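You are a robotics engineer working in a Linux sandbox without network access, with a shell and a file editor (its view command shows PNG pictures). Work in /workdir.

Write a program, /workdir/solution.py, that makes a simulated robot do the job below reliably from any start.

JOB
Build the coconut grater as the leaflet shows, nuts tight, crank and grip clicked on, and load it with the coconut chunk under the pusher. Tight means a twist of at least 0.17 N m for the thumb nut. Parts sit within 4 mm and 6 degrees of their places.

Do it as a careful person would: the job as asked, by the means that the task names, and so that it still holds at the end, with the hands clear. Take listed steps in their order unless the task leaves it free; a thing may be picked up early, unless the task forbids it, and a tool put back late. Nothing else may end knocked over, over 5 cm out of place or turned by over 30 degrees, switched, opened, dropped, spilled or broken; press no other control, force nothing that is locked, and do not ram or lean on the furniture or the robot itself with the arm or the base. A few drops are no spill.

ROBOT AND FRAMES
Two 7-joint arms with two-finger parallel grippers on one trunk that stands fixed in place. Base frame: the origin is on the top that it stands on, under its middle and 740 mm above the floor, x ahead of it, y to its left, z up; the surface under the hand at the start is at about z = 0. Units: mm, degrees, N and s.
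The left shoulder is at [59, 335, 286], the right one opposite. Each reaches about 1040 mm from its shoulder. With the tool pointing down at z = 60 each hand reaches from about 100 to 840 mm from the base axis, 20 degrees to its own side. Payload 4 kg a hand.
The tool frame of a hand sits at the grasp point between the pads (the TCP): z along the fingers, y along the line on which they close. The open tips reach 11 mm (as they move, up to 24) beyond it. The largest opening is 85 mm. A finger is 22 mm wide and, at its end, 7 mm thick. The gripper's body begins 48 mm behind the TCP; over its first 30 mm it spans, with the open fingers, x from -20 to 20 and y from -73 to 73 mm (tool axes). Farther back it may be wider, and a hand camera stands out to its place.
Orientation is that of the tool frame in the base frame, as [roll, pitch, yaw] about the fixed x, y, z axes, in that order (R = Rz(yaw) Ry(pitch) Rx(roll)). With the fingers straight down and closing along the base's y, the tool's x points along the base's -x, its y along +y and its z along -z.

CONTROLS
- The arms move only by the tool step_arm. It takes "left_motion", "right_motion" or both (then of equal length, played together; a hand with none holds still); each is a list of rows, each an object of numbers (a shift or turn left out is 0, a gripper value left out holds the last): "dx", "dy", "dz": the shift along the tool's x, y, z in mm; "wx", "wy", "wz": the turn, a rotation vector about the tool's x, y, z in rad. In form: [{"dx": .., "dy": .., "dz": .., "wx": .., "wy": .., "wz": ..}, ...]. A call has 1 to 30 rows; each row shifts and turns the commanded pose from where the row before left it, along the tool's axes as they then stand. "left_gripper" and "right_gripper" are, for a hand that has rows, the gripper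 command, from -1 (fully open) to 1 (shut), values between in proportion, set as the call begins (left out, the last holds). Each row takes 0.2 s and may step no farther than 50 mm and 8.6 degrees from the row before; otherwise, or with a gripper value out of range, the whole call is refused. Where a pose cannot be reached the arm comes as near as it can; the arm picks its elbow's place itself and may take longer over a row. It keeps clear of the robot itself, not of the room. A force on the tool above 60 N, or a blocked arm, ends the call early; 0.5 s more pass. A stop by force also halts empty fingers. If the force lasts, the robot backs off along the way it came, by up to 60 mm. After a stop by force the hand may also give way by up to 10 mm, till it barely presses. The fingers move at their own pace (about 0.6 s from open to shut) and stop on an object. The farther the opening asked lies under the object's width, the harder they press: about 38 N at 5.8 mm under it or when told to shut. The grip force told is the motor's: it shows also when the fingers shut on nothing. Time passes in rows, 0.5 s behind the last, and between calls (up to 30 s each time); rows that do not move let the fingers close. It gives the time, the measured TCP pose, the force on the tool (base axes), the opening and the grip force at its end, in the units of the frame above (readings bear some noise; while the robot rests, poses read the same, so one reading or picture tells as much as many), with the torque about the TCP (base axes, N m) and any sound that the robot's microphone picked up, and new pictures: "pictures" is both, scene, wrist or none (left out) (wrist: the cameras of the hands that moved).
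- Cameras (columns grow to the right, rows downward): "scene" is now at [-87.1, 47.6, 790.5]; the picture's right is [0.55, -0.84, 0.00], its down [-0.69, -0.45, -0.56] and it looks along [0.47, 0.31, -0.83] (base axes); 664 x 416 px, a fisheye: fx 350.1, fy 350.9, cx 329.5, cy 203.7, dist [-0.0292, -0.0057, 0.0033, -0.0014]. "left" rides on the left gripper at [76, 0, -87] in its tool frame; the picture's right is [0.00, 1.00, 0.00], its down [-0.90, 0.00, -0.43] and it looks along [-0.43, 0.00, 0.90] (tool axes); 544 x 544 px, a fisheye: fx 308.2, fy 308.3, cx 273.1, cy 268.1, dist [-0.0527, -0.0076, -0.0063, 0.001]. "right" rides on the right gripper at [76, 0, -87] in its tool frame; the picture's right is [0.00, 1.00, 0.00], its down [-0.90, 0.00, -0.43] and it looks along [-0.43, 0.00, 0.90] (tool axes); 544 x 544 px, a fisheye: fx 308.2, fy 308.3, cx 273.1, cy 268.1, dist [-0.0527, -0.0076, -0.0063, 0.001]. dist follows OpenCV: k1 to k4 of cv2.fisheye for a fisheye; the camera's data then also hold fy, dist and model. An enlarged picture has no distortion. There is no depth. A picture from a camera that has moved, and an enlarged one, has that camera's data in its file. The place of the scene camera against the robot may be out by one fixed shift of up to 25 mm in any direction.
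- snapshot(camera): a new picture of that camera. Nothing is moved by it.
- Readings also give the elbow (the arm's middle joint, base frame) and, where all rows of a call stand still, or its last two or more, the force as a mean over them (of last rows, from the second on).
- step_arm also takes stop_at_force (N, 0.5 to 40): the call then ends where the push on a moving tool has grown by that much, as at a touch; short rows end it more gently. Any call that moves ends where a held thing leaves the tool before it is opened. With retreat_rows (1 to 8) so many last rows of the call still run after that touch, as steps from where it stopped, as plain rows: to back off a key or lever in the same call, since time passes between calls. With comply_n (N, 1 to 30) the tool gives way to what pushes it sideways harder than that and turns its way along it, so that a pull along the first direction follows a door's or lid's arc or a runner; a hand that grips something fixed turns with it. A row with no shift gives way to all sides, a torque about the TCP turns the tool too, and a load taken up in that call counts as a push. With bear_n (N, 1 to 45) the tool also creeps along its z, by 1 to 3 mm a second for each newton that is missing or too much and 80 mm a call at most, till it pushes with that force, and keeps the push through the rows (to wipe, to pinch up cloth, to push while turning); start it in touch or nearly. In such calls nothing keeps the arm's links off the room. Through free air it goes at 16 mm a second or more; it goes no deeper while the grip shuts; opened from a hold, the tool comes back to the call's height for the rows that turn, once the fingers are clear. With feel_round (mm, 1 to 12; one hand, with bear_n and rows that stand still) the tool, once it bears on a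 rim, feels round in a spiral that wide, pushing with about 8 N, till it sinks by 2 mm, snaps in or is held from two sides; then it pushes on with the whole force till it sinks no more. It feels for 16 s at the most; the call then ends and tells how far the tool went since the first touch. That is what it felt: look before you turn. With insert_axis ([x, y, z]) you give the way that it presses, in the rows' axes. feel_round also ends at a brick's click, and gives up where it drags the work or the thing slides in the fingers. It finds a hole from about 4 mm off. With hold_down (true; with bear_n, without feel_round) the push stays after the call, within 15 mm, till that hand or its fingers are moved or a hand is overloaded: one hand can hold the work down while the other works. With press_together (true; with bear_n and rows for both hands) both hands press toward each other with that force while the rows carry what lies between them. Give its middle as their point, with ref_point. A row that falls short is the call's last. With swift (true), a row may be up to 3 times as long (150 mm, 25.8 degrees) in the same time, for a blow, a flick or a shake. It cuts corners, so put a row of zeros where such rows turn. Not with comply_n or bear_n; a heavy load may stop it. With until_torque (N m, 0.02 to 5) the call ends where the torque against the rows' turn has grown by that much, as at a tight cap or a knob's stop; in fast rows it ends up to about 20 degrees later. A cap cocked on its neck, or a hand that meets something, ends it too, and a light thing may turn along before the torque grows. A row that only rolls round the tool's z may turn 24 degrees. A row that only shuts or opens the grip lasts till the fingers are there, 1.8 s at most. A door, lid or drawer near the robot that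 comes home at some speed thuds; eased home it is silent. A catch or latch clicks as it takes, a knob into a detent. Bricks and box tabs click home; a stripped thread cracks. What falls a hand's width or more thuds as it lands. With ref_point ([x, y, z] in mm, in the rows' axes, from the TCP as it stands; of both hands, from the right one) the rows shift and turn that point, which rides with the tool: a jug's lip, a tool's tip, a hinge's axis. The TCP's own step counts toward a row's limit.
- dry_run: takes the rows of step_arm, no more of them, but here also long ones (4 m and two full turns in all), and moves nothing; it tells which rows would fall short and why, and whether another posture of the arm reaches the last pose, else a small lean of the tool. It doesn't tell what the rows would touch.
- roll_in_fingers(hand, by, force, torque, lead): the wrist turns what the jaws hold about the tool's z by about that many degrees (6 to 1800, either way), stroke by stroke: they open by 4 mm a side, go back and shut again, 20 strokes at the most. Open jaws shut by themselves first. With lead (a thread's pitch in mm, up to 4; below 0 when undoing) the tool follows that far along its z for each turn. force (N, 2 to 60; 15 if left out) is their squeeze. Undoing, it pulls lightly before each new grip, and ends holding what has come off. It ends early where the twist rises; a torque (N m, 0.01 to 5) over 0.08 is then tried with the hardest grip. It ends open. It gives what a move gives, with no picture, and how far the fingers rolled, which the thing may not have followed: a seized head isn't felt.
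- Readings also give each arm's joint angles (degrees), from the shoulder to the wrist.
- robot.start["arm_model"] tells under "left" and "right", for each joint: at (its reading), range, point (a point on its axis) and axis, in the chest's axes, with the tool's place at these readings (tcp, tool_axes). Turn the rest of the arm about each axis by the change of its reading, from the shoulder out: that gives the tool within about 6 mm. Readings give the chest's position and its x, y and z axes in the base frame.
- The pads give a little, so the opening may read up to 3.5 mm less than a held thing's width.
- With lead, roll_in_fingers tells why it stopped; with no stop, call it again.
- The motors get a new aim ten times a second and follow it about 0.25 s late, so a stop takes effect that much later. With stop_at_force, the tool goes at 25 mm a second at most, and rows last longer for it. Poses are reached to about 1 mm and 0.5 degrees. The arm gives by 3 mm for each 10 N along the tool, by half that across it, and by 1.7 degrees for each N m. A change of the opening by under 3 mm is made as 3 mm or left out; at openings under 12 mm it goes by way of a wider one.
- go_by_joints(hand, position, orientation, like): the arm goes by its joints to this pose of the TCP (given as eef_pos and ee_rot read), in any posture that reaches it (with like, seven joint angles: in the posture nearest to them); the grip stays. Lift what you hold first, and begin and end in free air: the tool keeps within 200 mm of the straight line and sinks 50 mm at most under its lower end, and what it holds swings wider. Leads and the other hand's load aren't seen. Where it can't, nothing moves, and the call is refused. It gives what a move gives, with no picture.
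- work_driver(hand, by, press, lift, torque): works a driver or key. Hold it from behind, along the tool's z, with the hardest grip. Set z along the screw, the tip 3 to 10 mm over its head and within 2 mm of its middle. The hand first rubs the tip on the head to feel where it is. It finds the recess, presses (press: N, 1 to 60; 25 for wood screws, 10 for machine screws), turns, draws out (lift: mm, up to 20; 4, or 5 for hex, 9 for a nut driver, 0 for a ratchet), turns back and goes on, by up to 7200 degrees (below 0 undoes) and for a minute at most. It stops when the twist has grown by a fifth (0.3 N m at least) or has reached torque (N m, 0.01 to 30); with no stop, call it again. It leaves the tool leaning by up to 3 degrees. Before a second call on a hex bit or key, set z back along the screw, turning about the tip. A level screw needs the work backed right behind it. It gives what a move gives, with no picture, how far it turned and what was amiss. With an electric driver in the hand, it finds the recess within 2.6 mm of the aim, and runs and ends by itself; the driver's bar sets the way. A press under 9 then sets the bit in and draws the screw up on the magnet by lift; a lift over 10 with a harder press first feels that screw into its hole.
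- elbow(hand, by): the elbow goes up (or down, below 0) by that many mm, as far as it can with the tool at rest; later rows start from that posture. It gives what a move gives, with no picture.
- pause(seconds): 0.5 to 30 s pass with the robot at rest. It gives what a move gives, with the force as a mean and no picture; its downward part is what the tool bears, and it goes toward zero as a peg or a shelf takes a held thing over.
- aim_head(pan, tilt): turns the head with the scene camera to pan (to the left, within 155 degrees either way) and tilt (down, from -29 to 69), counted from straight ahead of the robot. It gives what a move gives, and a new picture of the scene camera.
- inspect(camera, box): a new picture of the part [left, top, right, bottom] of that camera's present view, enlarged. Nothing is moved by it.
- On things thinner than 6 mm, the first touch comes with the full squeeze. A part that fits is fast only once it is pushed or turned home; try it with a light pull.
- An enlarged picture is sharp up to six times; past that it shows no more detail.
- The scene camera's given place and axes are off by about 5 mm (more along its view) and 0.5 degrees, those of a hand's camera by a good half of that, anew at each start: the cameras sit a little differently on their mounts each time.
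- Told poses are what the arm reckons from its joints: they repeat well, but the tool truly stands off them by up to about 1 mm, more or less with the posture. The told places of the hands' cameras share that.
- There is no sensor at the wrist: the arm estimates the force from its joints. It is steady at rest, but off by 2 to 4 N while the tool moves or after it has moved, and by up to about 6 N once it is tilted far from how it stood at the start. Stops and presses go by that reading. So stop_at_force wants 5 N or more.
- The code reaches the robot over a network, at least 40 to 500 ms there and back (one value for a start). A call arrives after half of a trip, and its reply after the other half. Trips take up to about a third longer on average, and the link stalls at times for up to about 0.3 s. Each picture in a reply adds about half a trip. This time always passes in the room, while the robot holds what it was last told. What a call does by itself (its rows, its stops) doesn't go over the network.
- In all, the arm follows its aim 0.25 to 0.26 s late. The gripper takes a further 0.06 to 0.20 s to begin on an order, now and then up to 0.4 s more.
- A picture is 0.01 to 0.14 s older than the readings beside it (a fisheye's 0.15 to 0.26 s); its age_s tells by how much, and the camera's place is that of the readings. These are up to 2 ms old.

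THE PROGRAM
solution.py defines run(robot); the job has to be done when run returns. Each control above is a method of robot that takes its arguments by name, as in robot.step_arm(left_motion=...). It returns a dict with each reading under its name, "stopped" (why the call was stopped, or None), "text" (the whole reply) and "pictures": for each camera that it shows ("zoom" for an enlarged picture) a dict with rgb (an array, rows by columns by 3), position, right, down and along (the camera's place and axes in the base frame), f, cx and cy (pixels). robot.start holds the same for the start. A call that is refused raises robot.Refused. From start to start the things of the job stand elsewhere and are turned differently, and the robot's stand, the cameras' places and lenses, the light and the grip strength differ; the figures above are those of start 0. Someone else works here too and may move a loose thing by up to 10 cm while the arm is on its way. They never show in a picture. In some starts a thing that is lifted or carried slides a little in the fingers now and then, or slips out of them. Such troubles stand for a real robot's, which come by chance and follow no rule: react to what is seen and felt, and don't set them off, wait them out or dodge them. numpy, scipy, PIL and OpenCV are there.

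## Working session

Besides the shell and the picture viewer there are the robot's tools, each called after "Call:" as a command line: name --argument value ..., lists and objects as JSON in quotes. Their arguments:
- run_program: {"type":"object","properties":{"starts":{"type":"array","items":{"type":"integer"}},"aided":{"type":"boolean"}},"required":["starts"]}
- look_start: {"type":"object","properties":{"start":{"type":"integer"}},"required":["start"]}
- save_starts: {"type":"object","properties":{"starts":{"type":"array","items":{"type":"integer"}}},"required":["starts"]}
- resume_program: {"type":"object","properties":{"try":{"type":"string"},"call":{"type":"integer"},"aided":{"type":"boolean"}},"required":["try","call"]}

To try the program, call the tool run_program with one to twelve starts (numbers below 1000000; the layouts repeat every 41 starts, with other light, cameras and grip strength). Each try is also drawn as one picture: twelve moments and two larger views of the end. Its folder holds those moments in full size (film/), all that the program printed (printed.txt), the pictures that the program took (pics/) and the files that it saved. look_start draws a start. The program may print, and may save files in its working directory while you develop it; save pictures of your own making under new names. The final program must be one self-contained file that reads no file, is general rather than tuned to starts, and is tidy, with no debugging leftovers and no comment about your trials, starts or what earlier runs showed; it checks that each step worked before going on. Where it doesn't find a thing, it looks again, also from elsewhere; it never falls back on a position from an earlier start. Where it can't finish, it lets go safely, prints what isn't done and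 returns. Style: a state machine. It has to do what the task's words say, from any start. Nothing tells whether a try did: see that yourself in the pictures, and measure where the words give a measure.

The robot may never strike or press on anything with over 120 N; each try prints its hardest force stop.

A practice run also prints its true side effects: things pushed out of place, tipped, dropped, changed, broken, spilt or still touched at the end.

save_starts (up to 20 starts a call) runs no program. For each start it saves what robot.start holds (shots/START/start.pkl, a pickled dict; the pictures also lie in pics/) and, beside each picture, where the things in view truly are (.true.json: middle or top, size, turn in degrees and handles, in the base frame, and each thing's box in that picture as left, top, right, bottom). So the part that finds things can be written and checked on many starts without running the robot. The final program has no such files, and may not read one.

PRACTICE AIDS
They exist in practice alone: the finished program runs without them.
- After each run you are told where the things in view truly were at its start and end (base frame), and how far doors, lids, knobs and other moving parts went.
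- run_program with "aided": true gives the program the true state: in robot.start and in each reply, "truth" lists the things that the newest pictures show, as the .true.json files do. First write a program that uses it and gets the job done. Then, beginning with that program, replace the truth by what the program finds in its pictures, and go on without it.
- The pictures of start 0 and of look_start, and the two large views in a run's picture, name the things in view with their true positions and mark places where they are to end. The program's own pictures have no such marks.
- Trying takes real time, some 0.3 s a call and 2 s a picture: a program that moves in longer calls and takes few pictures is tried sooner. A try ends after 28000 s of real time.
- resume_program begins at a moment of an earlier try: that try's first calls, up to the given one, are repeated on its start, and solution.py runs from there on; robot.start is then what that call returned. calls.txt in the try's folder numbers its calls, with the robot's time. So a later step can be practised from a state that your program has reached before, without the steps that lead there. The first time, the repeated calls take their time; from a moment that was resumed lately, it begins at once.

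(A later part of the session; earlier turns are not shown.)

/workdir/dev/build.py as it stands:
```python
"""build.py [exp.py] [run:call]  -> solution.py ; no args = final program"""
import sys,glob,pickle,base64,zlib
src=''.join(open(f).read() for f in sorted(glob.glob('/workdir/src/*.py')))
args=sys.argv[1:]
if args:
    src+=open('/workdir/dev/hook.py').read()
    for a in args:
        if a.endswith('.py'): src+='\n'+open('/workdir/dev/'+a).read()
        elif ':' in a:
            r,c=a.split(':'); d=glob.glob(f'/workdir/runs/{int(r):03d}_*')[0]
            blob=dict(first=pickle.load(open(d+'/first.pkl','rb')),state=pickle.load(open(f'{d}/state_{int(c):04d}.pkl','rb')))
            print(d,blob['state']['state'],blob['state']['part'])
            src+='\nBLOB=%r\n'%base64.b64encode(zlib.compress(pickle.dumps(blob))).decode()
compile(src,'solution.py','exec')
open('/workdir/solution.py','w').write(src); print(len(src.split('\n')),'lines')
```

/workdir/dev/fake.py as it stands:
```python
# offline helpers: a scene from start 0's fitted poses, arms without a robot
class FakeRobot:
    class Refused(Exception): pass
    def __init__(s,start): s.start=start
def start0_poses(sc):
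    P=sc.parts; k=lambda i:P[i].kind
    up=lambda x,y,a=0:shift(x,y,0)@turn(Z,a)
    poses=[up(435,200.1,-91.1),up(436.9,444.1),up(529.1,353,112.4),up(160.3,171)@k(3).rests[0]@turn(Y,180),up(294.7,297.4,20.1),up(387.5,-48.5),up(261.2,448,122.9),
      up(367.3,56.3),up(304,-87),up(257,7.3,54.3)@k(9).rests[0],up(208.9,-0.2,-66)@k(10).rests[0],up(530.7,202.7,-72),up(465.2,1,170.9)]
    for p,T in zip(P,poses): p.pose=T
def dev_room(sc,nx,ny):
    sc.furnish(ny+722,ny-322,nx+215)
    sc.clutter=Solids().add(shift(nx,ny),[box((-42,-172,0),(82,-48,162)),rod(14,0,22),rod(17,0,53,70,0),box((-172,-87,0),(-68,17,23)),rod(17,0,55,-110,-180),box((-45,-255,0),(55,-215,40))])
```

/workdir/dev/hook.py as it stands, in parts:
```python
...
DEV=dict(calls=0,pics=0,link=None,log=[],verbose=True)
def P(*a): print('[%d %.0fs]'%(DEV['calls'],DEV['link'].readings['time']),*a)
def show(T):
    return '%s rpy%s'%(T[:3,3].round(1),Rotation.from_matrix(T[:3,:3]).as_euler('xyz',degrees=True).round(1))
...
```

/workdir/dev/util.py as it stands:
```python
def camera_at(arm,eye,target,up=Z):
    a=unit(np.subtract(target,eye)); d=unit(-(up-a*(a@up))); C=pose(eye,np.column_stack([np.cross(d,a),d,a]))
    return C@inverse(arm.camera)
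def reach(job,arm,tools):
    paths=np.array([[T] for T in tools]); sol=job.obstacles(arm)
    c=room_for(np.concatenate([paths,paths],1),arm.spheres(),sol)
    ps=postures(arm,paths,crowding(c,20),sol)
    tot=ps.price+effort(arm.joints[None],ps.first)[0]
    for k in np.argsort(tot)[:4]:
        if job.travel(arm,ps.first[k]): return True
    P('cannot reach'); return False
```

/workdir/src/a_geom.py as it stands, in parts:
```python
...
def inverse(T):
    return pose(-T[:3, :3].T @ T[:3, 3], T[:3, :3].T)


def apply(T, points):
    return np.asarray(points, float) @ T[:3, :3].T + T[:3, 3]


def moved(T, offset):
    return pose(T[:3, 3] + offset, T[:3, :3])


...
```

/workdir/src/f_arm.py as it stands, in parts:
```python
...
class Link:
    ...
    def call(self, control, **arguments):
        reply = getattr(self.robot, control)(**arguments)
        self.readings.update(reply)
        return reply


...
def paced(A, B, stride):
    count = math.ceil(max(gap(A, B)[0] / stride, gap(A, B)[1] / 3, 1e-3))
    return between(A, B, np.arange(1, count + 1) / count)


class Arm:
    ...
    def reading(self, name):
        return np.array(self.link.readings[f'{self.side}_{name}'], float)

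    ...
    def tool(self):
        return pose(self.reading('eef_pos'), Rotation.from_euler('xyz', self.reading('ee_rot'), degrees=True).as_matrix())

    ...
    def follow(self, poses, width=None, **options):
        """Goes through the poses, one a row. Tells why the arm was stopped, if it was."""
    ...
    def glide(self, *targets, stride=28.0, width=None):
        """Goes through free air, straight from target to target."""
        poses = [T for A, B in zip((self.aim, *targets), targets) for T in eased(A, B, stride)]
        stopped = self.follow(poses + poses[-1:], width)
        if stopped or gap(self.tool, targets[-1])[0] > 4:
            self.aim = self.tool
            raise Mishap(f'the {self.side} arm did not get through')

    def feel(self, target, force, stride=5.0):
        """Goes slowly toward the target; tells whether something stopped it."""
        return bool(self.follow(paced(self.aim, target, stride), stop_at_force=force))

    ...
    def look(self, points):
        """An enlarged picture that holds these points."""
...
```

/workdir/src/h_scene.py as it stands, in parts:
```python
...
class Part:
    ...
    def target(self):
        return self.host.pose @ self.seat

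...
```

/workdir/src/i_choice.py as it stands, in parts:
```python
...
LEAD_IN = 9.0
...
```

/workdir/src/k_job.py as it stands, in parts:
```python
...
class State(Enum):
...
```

View /workdir/pics/a.jpg

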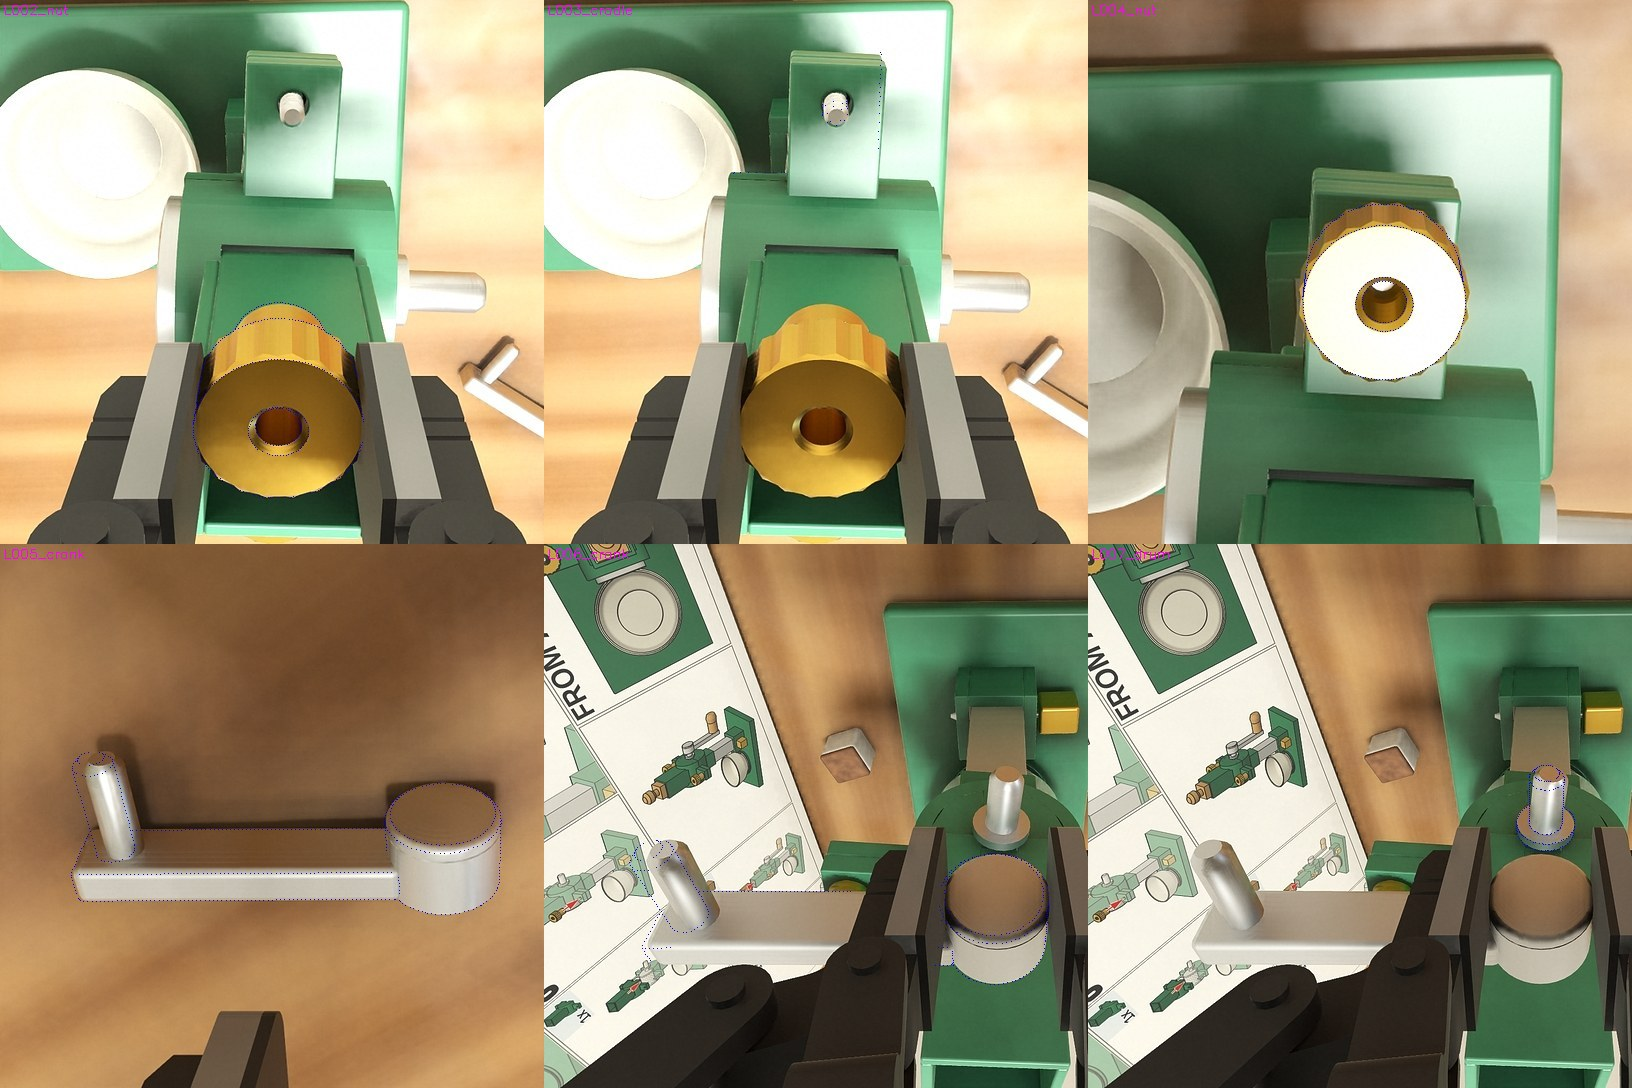

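```bash
cd /workdir; cat > dev/e11.py <<'E'
def tr(job,*names):
    return [(t['name'][-4:],t.get('centre'),t.get('yaw'),t.get('tilt')) for t in job.link.readings.get('truth',[]) if any(n in t['name'] for n in names) and t['centre'][2]>20]
class DevJob(Job):
    def resumed(self,st):
        DEV['verbose']=False
        part,arm=self.part,self.arm
        home=part.target@self.plan.turned@inverse(self.held); way=part.inward
        def note(name):
            r=self.link.call('snapshot',camera='scene')
            P(name,'depth %.1f'%((arm.tool[:3,3]-home[:3,3])@way),arm.force,arm.width,tr(self,'crank','hood','base'))
        P(show(home),way); note('hover')
        arm.glide(moved(home,-way*(part.travel+LEAD_IN))); note('before')
        arm.feel(moved(home,way*8),7,3); note('felt')
        a=arm.aim
        for k in range(1,9):
            arm.follow([moved(a,way*1.5*k)]*3); note(k)
        return State.DONE
E
python3 dev/build.py fake.py util.py e11.py 27:342
```

```text
/workdir/runs/027_start0 INSERT 9
1544 lines
```

Call:
resume_program --try "runs/027_start0" --call 342 --aided true

```text
start 0: the program ran to its end; ended at 719 s after 21 calls; force stops 0; side effects: grater crank is still touched; picture: runs/028_start0/film.png
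truly, at the start (base frame, mm): green grater base middle [435.0, 199.0, 23.0], turned -91.0 degrees; white catch bowl middle [437.0, 444.0, 21.0], turned -155.0 degrees; square post middle [529.0, 353.0, 51.0], turned 112.0 degrees; lock pin middle [160.0, 156.0, 9.0], turned 180.0 degrees; drum cradle middle [295.0, 297.0, 35.0], turned 20.0 degrees; grater drum middle [388.0, -48.0, 46.0], turned 17.0 degrees; feed hood middle [261.0, 448.0, 39.0], turned 123.0 degrees; coconut chunk middle [531.0, 202.0, 12.0], turned -72.0 degrees; wooden pusher middle [465.0, 2.0, 35.0], turned 171.0 degrees; thumb nut middle [304.0, -87.0, 12.0], turned -47.0 degrees; thumb nut middle [367.0, 57.0, 12.0], turned -145.0 degrees; grater crank middle [289.0, 26.0, 11.0], turned 54.0 degrees; crank grip middle [188.0, -9.0, 11.0], turned 24.0 degrees; brass top nut middle [380.0, -170.0, 11.0], turned -90.0 degrees; rusty cone middle [450.0, -170.0, 26.0], turned -90.0 degrees; scrap tin middle [260.0, -205.0, 11.0], turned -90.0 degrees
truly, at the end (base frame, mm): green grater base middle [435.0, 199.0, 23.0], turned -91.0 degrees; white catch bowl middle [436.0, 233.0, 37.0], turned -6.0 degrees; square post middle [434.0, 161.0, 67.0], turned 89.0 degrees; lock pin middle [424.0, 159.0, 32.0], turned -92.0 degrees; drum cradle middle [434.0, 166.0, 137.0], turned -93.0 degrees; grater drum middle [433.0, 156.0, 152.0], turned 160.0 degrees; feed hood middle [434.0, 169.0, 190.0], turned -93.0 degrees; coconut chunk middle [531.0, 202.0, 12.0], turned -72.0 degrees; wooden pusher middle [465.0, 2.0, 35.0], turned 171.0 degrees; thumb nut middle [490.0, 165.0, 172.0], turned 37.0 degrees; thumb nut middle [378.0, 172.0, 171.0], turned 156.0 degrees; grater crank middle [463.0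, 105.0, 152.0], turned -4.0 degrees; crank grip middle [188.0, -9.0, 11.0], turned 24.0 degrees; coconut grater leaflet middle [673.0, 203.0, 133.0], turned -90.0 degrees; rusty cone middle [450.0, -170.0, 26.0], turned -90.0 degrees; brass top nut middle [380.0, -170.0, 11.0], turned -90.0 degrees
[342 703s] [427.5  90.6 164.5] rpy[-179.8   15.7  -92.8] [0. 1. 0.]
[343 703s] hover depth -20.1 [-1.1  2.7 -0.2] 23.9 [('base', [435.0, 199.0, 23.0], -91.0, 0), ('hood', [434.0, 159.0, 190.0], -96.0, 0), ('rank', [463.0, 79.0, 218.0], -2.0, 87)]
[345 705s] before depth -22.6 [1.  2.2 0.3] 23.9 [('base', [435.0, 199.0, 23.0], -91.0, 0), ('hood', [434.0, 159.0, 190.0], -96.0, 0), ('rank', [461.0, 76.0, 150.0], -4.0, 88)]
[346 708s]   step left 11 {'stop_at_force': 7} pos [428.8, 94.5, 165.7] F [1.4, -1.1, 3.9] w 23.9 37.7 ["stopped in row 11 (left hand): the force on the tool changed by as much as was asked; the commanded pose now lies on the row's line, as far along as the tool got"]
[347 708s] felt depth 4.0 [ 1.4 -1.1  3.9] 23.9 [('base', [435.0, 199.0, 23.0], -91.0, 0), ('hood', [434.0, 166.0, 190.0], -94.0, 2), ('rank', [463.0, 102.0, 151.0], -4.0, 89)]
[349 709s] 1 depth 4.3 [ 1.7 -2.4  5. ] 23.9 [('base', [435.0, 199.0, 23.0], -91.0, 0), ('hood', [433.0, 166.0, 190.0], -94.0, 3), ('rank', [462.0, 102.0, 151.0], -4.0, 89)]
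[351 711s] 2 depth 4.4 [ 0.9 -3.9  6.3] 23.9 [('base', [435.0, 199.0, 23.0], -91.0, 0), ('hood', [434.0, 166.0, 190.0], -94.0, 3), ('rank', [462.0, 103.0, 151.0], -4.0, 89)]
[353 712s] 3 depth 4.9 [ 1.2 -6.   6.6] 23.9 [('base', [435.0, 199.0, 23.0], -91.0, 0), ('hood', [434.0, 167.0, 190.0], -94.0, 3), ('rank', [462.0, 103.0, 151.0], -4.0, 88)]
[355 713s] 4 depth 5.5 [ 0.3 -7.2  5.9] 23.9 [('base', [435.0, 199.0, 23.0], -91.0, 0), ('hood', [434.0, 167.0, 190.0], -93.0, 3), ('rank', [463.0, 103.0, 151.0], -4.0, 88)]
[357 715s] 5 depth 5.7 [ 0.3 -8.4  5.7] 23.9 [('base', [435.0, 199.0, 23.0], -91.0, 0), ('hood', [434.0, 167.0, 190.0], -93.0, 3), ('rank', [463.0, 104.0, 151.0], -4.0, 88)]
[359 716s] 6 depth 6.2 [ -0.2 -10.3   6.2] 23.9 [('base', [435.0, 199.0, 23.0], -91.0, 0), ('hood', [434.0, 168.0, 190.0], -93.0, 3), ('rank', [463.0, 104.0, 152.0], -4.0, 88)]
[361 717s] 7 depth 6.4 [  0.5 -11.6   7.2] 23.9 [('base', [435.0, 199.0, 23.0], -91.0, 0), ('hood', [434.0, 168.0, 190.0], -93.0, 4), ('rank', [463.0, 104.0, 152.0], -4.0, 88)]
[363 719s] 8 depth 7.2 [  0.1 -12.9   7.7] 23.7 [('base', [435.0, 199.0, 23.0], -91.0, 0), ('hood', [434.0, 169.0, 190.0], -93.0, 4), ('rank', [463.0, 105.0, 152.0], -4.0, 87)]
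[363 719s] end; cpu 0 s
```

```bash
cd /workdir; cat runs/028_start0/printed.txt | cut -c1-250
```

```text
[342 703s] [427.5  90.6 164.5] rpy[-179.8   15.7  -92.8] [0. 1. 0.]
[343 703s] hover depth -20.1 [-1.1  2.7 -0.2] 23.9 [('base', [435.0, 199.0, 23.0], -91.0, 0), ('hood', [434.0, 159.0, 190.0], -96.0, 0), ('rank', [463.0, 79.0, 218.0], -2.0, 87)]
[345 705s] before depth -22.6 [1.  2.2 0.3] 23.9 [('base', [435.0, 199.0, 23.0], -91.0, 0), ('hood', [434.0, 159.0, 190.0], -96.0, 0), ('rank', [461.0, 76.0, 150.0], -4.0, 88)]
[346 708s]   step left 11 {'stop_at_force': 7} pos [428.8, 94.5, 165.7] F [1.4, -1.1, 3.9] w 23.9 37.7 ["stopped in row 11 (left hand): the force on the tool changed by as much as was asked; the commanded pose now lies on the row's line, as far along
[347 708s] felt depth 4.0 [ 1.4 -1.1  3.9] 23.9 [('base', [435.0, 199.0, 23.0], -91.0, 0), ('hood', [434.0, 166.0, 190.0], -94.0, 2), ('rank', [463.0, 102.0, 151.0], -4.0, 89)]
[349 709s] 1 depth 4.3 [ 1.7 -2.4  5. ] 23.9 [('base', [435.0, 199.0, 23.0], -91.0, 0), ('hood', [433.0, 166.0, 190.0], -94.0, 3), ('rank', [462.0, 102.0, 151.0], -4.0, 89)]
[351 711s] 2 depth 4.4 [ 0.9 -3.9  6.3] 23.9 [('base', [435.0, 199.0, 23.0], -91.0, 0), ('hood', [434.0, 166.0, 190.0], -94.0, 3), ('rank', [462.0, 103.0, 151.0], -4.0, 89)]
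[353 712s] 3 depth 4.9 [ 1.2 -6.   6.6] 23.9 [('base', [435.0, 199.0, 23.0], -91.0, 0), ('hood', [434.0, 167.0, 190.0], -94.0, 3), ('rank', [462.0, 103.0, 151.0], -4.0, 88)]
[355 713s] 4 depth 5.5 [ 0.3 -7.2  5.9] 23.9 [('base', [435.0, 199.0, 23.0], -91.0, 0), ('hood', [434.0, 167.0, 190.0], -93.0, 3), ('rank', [463.0, 103.0, 151.0], -4.0, 88)]
[357 715s] 5 depth 5.7 [ 0.3 -8.4  5.7] 23.9 [('base', [435.0, 199.0, 23.0], -91.0, 0), ('hood', [434.0, 167.0, 190.0], -93.0, 3), ('rank', [463.0, 104.0, 151.0], -4.0, 88)]
[359 716s] 6 depth 6.2 [ -0.2 -10.3   6.2] 23.9 [('base', [435.0, 199.0, 23.0], -91.0, 0), ('hood', [434.0, 168.0, 190.0], -93.0, 3), ('rank', [463.0, 104.0, 152.0], -4.0, 88)]
[361 717s] 7 depth 6.4 [  0.5 -11.6   7.2] 23.9 [('base', [435.0, 199.0, 23.0], -91.0, 0), ('hood', [434.0, 168.0, 190.0], -93.0, 4), ('rank', [463.0, 104.0, 152.0], -4.0, 88)]
[363 719s] 8 depth 7.2 [  0.1 -12.9   7.7] 23.7 [('base', [435.0, 199.0, 23.0], -91.0, 0), ('hood', [434.0, 169.0, 190.0], -93.0, 4), ('rank', [463.0, 105.0, 152.0], -4.0, 87)]
[363 719s] end; cpu 0 s
```

```bash
cd /workdir; grep -n "heard\|click" runs/028_start0/printed.txt | cut -c1-500; sed -n 4p runs/028_start0/printed.txt | cut -c200-; cat > dev/e11.py <<'E'
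def tr(job,*names):
    return [(t['name'][-4:],t.get('centre'),t.get('yaw'),t.get('tilt')) for t in job.link.readings.get('truth',[]) if any(n in t['name'] for n in names) and t['centre'][2]>20]
def snap(arm,name,pts=None,cam=None):
    v=arm.look(apply(arm.tool,[(-15,-25,0),(15,25,0),(0,0,70),(20,0,60)]) if pts is None else pts); Image.fromarray(v.rgb).save('S%03d_%s.jpg'%(DEV['calls'],name),quality=90); return v
class DevJob(Job):
    def resumed(self,st):
        DEV['verbose']=False
        part,arm=self.part,self.arm; arm.aim=arm.tool
        home=part.target@self.plan.turned@inverse(self.held); way=part.inward
        def note(name):
            r=self.link.call('snapshot',camera='scene')
            P(name,'depth %.1f'%((arm.tool[:3,3]-home[:3,3])@way),arm.force,arm.reading('ee_rot'),tr(self,'crank','drum','base'))
        a=arm.aim
        for k in range(1,9):
            arm.follow([moved(a,way*3*k)]*3); note(k)
        arm.follow(paced(arm.aim,moved(a,-way*17),5)*1+[moved(a,-way*17)]*2); note('back'); snap(arm,'back')
        return State.DONE
E
python3 dev/build.py fake.py util.py e11.py 27:342
```

```text
anded pose now lies on the row's line, as far along as the tool got"]
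/workdir/runs/027_start0 INSERT 9
1544 lines
```

Call:
resume_program --try "runs/028_start0" --call 363 --aided true

```text
start 0: the program ran to its end; ended at 733 s after 19 calls; force stops 0; side effects: grater crank is still touched; picture: runs/029_start0/film.png
truly, at the start (base frame, mm): green grater base middle [435.0, 199.0, 23.0], turned -91.0 degrees; white catch bowl middle [437.0, 444.0, 21.0], turned -155.0 degrees; square post middle [529.0, 353.0, 51.0], turned 112.0 degrees; lock pin middle [160.0, 156.0, 9.0], turned 180.0 degrees; drum cradle middle [295.0, 297.0, 35.0], turned 20.0 degrees; grater drum middle [388.0, -48.0, 46.0], turned 17.0 degrees; feed hood middle [261.0, 448.0, 39.0], turned 123.0 degrees; coconut chunk middle [531.0, 202.0, 12.0], turned -72.0 degrees; wooden pusher middle [465.0, 2.0, 35.0], turned 171.0 degrees; thumb nut middle [304.0, -87.0, 12.0], turned -47.0 degrees; thumb nut middle [367.0, 57.0, 12.0], turned -145.0 degrees; grater crank middle [289.0, 26.0, 11.0], turned 54.0 degrees; crank grip middle [188.0, -9.0, 11.0], turned 24.0 degrees; brass top nut middle [380.0, -170.0, 11.0], turned -90.0 degrees; rusty cone middle [450.0, -170.0, 26.0], turned -90.0 degrees; scrap tin middle [260.0, -205.0, 11.0], turned -90.0 degrees
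truly, at the end (base frame, mm): green grater base middle [435.0, 200.0, 23.0], turned -91.0 degrees; white catch bowl middle [436.0, 234.0, 37.0], turned -6.0 degrees; square post middle [433.0, 159.0, 67.0], turned 89.0 degrees; lock pin middle [424.0, 160.0, 32.0], turned -92.0 degrees; drum cradle middle [432.0, 160.0, 136.0], turned -91.0 degrees; grater drum middle [431.0, 147.0, 151.0], turned 176.0 degrees; feed hood middle [431.0, 159.0, 190.0], turned -91.0 degrees; coconut chunk middle [531.0, 202.0, 12.0], turned -72.0 degrees; wooden pusher middle [465.0, 2.0, 35.0], turned 171.0 degrees; thumb nut middle [487.0, 158.0, 172.0], turned 39.0 degrees; thumb nut middle [375.0, 161.0, 170.0], turned 158.0 degrees; grater crank middle [463.0, 98.0, 147.0], turned -1.0 degrees; crank grip middle [188.0, -9.0, 11.0], turned 24.0 degrees; coconut grater leaflet middle [673.0, 203.0, 133.0], turned -90.0 degrees; rusty cone middle [450.0, -170.0, 26.0], turned -90.0 degrees; brass top nut middle [380.0, -170.0, 11.0], turned -90.0 degrees
[344 720s] 1 depth 8.6 [  0.5 -14.8   8.2] [-179.3   14.3  -93.3] [('base', [435.0, 199.0, 23.0], -91.0, 0), ('adle', [434.0, 167.0, 137.0], -93.0, 5), ('drum', [433.0, 158.0, 152.0], 155.0, 86), ('rank', [463.0, 106.0, 154.0], -4.0, 86)]
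[346 721s] 2 depth 9.8 [  1.2 -16.8   9.5] [-179.2   14.1  -93.4] [('base', [435.0, 200.0, 23.0], -91.0, 0), ('adle', [434.0, 168.0, 137.0], -92.0, 7), ('drum', [433.0, 159.0, 153.0], 149.0, 85), ('rank', [464.0, 108.0, 155.0], -3.0, 85)]
[348 723s] 3 depth 11.5 [  1.3 -18.7  11. ] [-179.    13.9  -93.5] [('base', [435.0, 200.0, 23.0], -91.0, 0), ('adle', [434.0, 168.0, 137.0], -92.0, 8), ('drum', [433.0, 160.0, 153.0], 144.0, 84), ('rank', [464.0, 109.0, 156.0], -3.0, 84)]
[349 724s]   step left 3 {} pos [430.3, 103.7, 172.6] F [1.2, -20.6, 12.3] w 23.9 37.1 ['heard: snap']
[350 724s] 4 depth 13.2 [  1.2 -20.6  12.3] [-179.    13.8  -93.6] [('base', [435.0, 200.0, 23.0], -91.0, 0), ('adle', [434.0, 169.0, 137.0], -92.0, 9), ('drum', [433.0, 160.0, 154.0], 140.0, 83), ('rank', [464.0, 111.0, 157.0], -2.0, 83)]
[352 726s] 5 depth 14.5 [  0.7 -22.7  14.1] [-178.9   13.6  -93.7] [('base', [435.0, 200.0, 23.0], -91.0, 0), ('adle', [434.0, 169.0, 137.0], -91.0, 9), ('drum', [433.0, 161.0, 154.0], 136.0, 82), ('rank', [465.0, 112.0, 158.0], -2.0, 82)]
[354 727s] 6 depth 15.5 [  0.7 -24.7  15.5] [-178.8   13.4  -93.8] [('base', [435.0, 200.0, 23.0], -91.0, 0), ('adle', [434.0, 170.0, 138.0], -91.0, 10), ('drum', [433.0, 162.0, 154.0], 133.0, 81), ('rank', [465.0, 113.0, 159.0], -2.0, 81)]
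[356 728s] 7 depth 16.6 [  0.1 -27.3  16.5] [-178.7   13.2  -94. ] [('base', [435.0, 200.0, 23.0], -91.0, 0), ('adle', [434.0, 170.0, 138.0], -91.0, 11), ('drum', [433.0, 163.0, 154.0], 130.0, 80), ('rank', [465.0, 114.0, 160.0], -2.0, 80)]
[358 730s] 8 depth 17.5 [  0.1 -30.4  18.5] [-178.6   13.   -94.1] [('base', [435.0, 200.0, 23.0], -91.0, 0), ('adle', [434.0, 171.0, 138.0], -91.0, 12), ('drum', [434.0, 164.0, 154.0], 127.0, 79), ('rank', [465.0, 115.0, 160.0], -2.0, 79)]
[360 733s] back depth -0.9 [-0.7  3.  -0.6] [-179.9   15.3  -93. ] [('base', [435.0, 200.0, 23.0], -91.0, 0), ('adle', [432.0, 160.0, 136.0], -91.0, 1), ('drum', [431.0, 147.0, 151.0], 176.0, 90), ('rank', [463.0, 98.0, 147.0], -1.0, 90)]
[361 733s] end; cpu 0 s
```

```bash
cd /workdir && wc -l src/*.py dev/*.py && ls runs | tail -40
```

```text
    93 src/a_geom.py
   136 src/b_shapes.py
   217 src/c_parts.py
   213 src/d_view.py
   138 src/e_room.py
   149 src/f_arm.py
   123 src/g_plan.py
    91 src/h_scene.py
    98 src/i_choice.py
   141 src/k_job.py
    67 dev/base.py
    15 dev/build.py
    69 dev/dims.py
     7 dev/e1.py
    19 dev/e10.py
    17 dev/e11.py
    26 dev/e2.py
    14 dev/e3.py
    25 dev/e4.py
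    24 dev/e5.py
    19 dev/e6.py
    18 dev/e7.py
    34 dev/e8.py
    11 dev/e9.py
    13 dev/fake.py
    32 dev/fit2.py
    56 dev/fitdims.py
    31 dev/fitfinger.py
    98 dev/hook.py
    44 dev/kin.py
    15 dev/load.py
    16 dev/ortho.py
     9 dev/sheet.py
    12 dev/t1.py
    24 dev/t10.py
    13 dev/t11.py
    14 dev/t12.py
    41 dev/t2.py
    32 dev/t3.py
    16 dev/t4.py
    17 dev/t5.py
    14 dev/t6.py
    22 dev/t7.py
    27 dev/t8.py
    11 dev/t9.py
    11 dev/util.py
  2332 total
002_start0
003_start0
004_start0
005_start0
006_start0
007_start0
008_start0
009_start0
010_start0
011_start0
012_start0
013_start0
014_start0
015_start0
016_start0
017_start0
018_start0
019_start0
020_start0
021_start0
022_start0
023_start0
024_start0
025_start0
026_start7
027_start0
028_start0
029_start0
```

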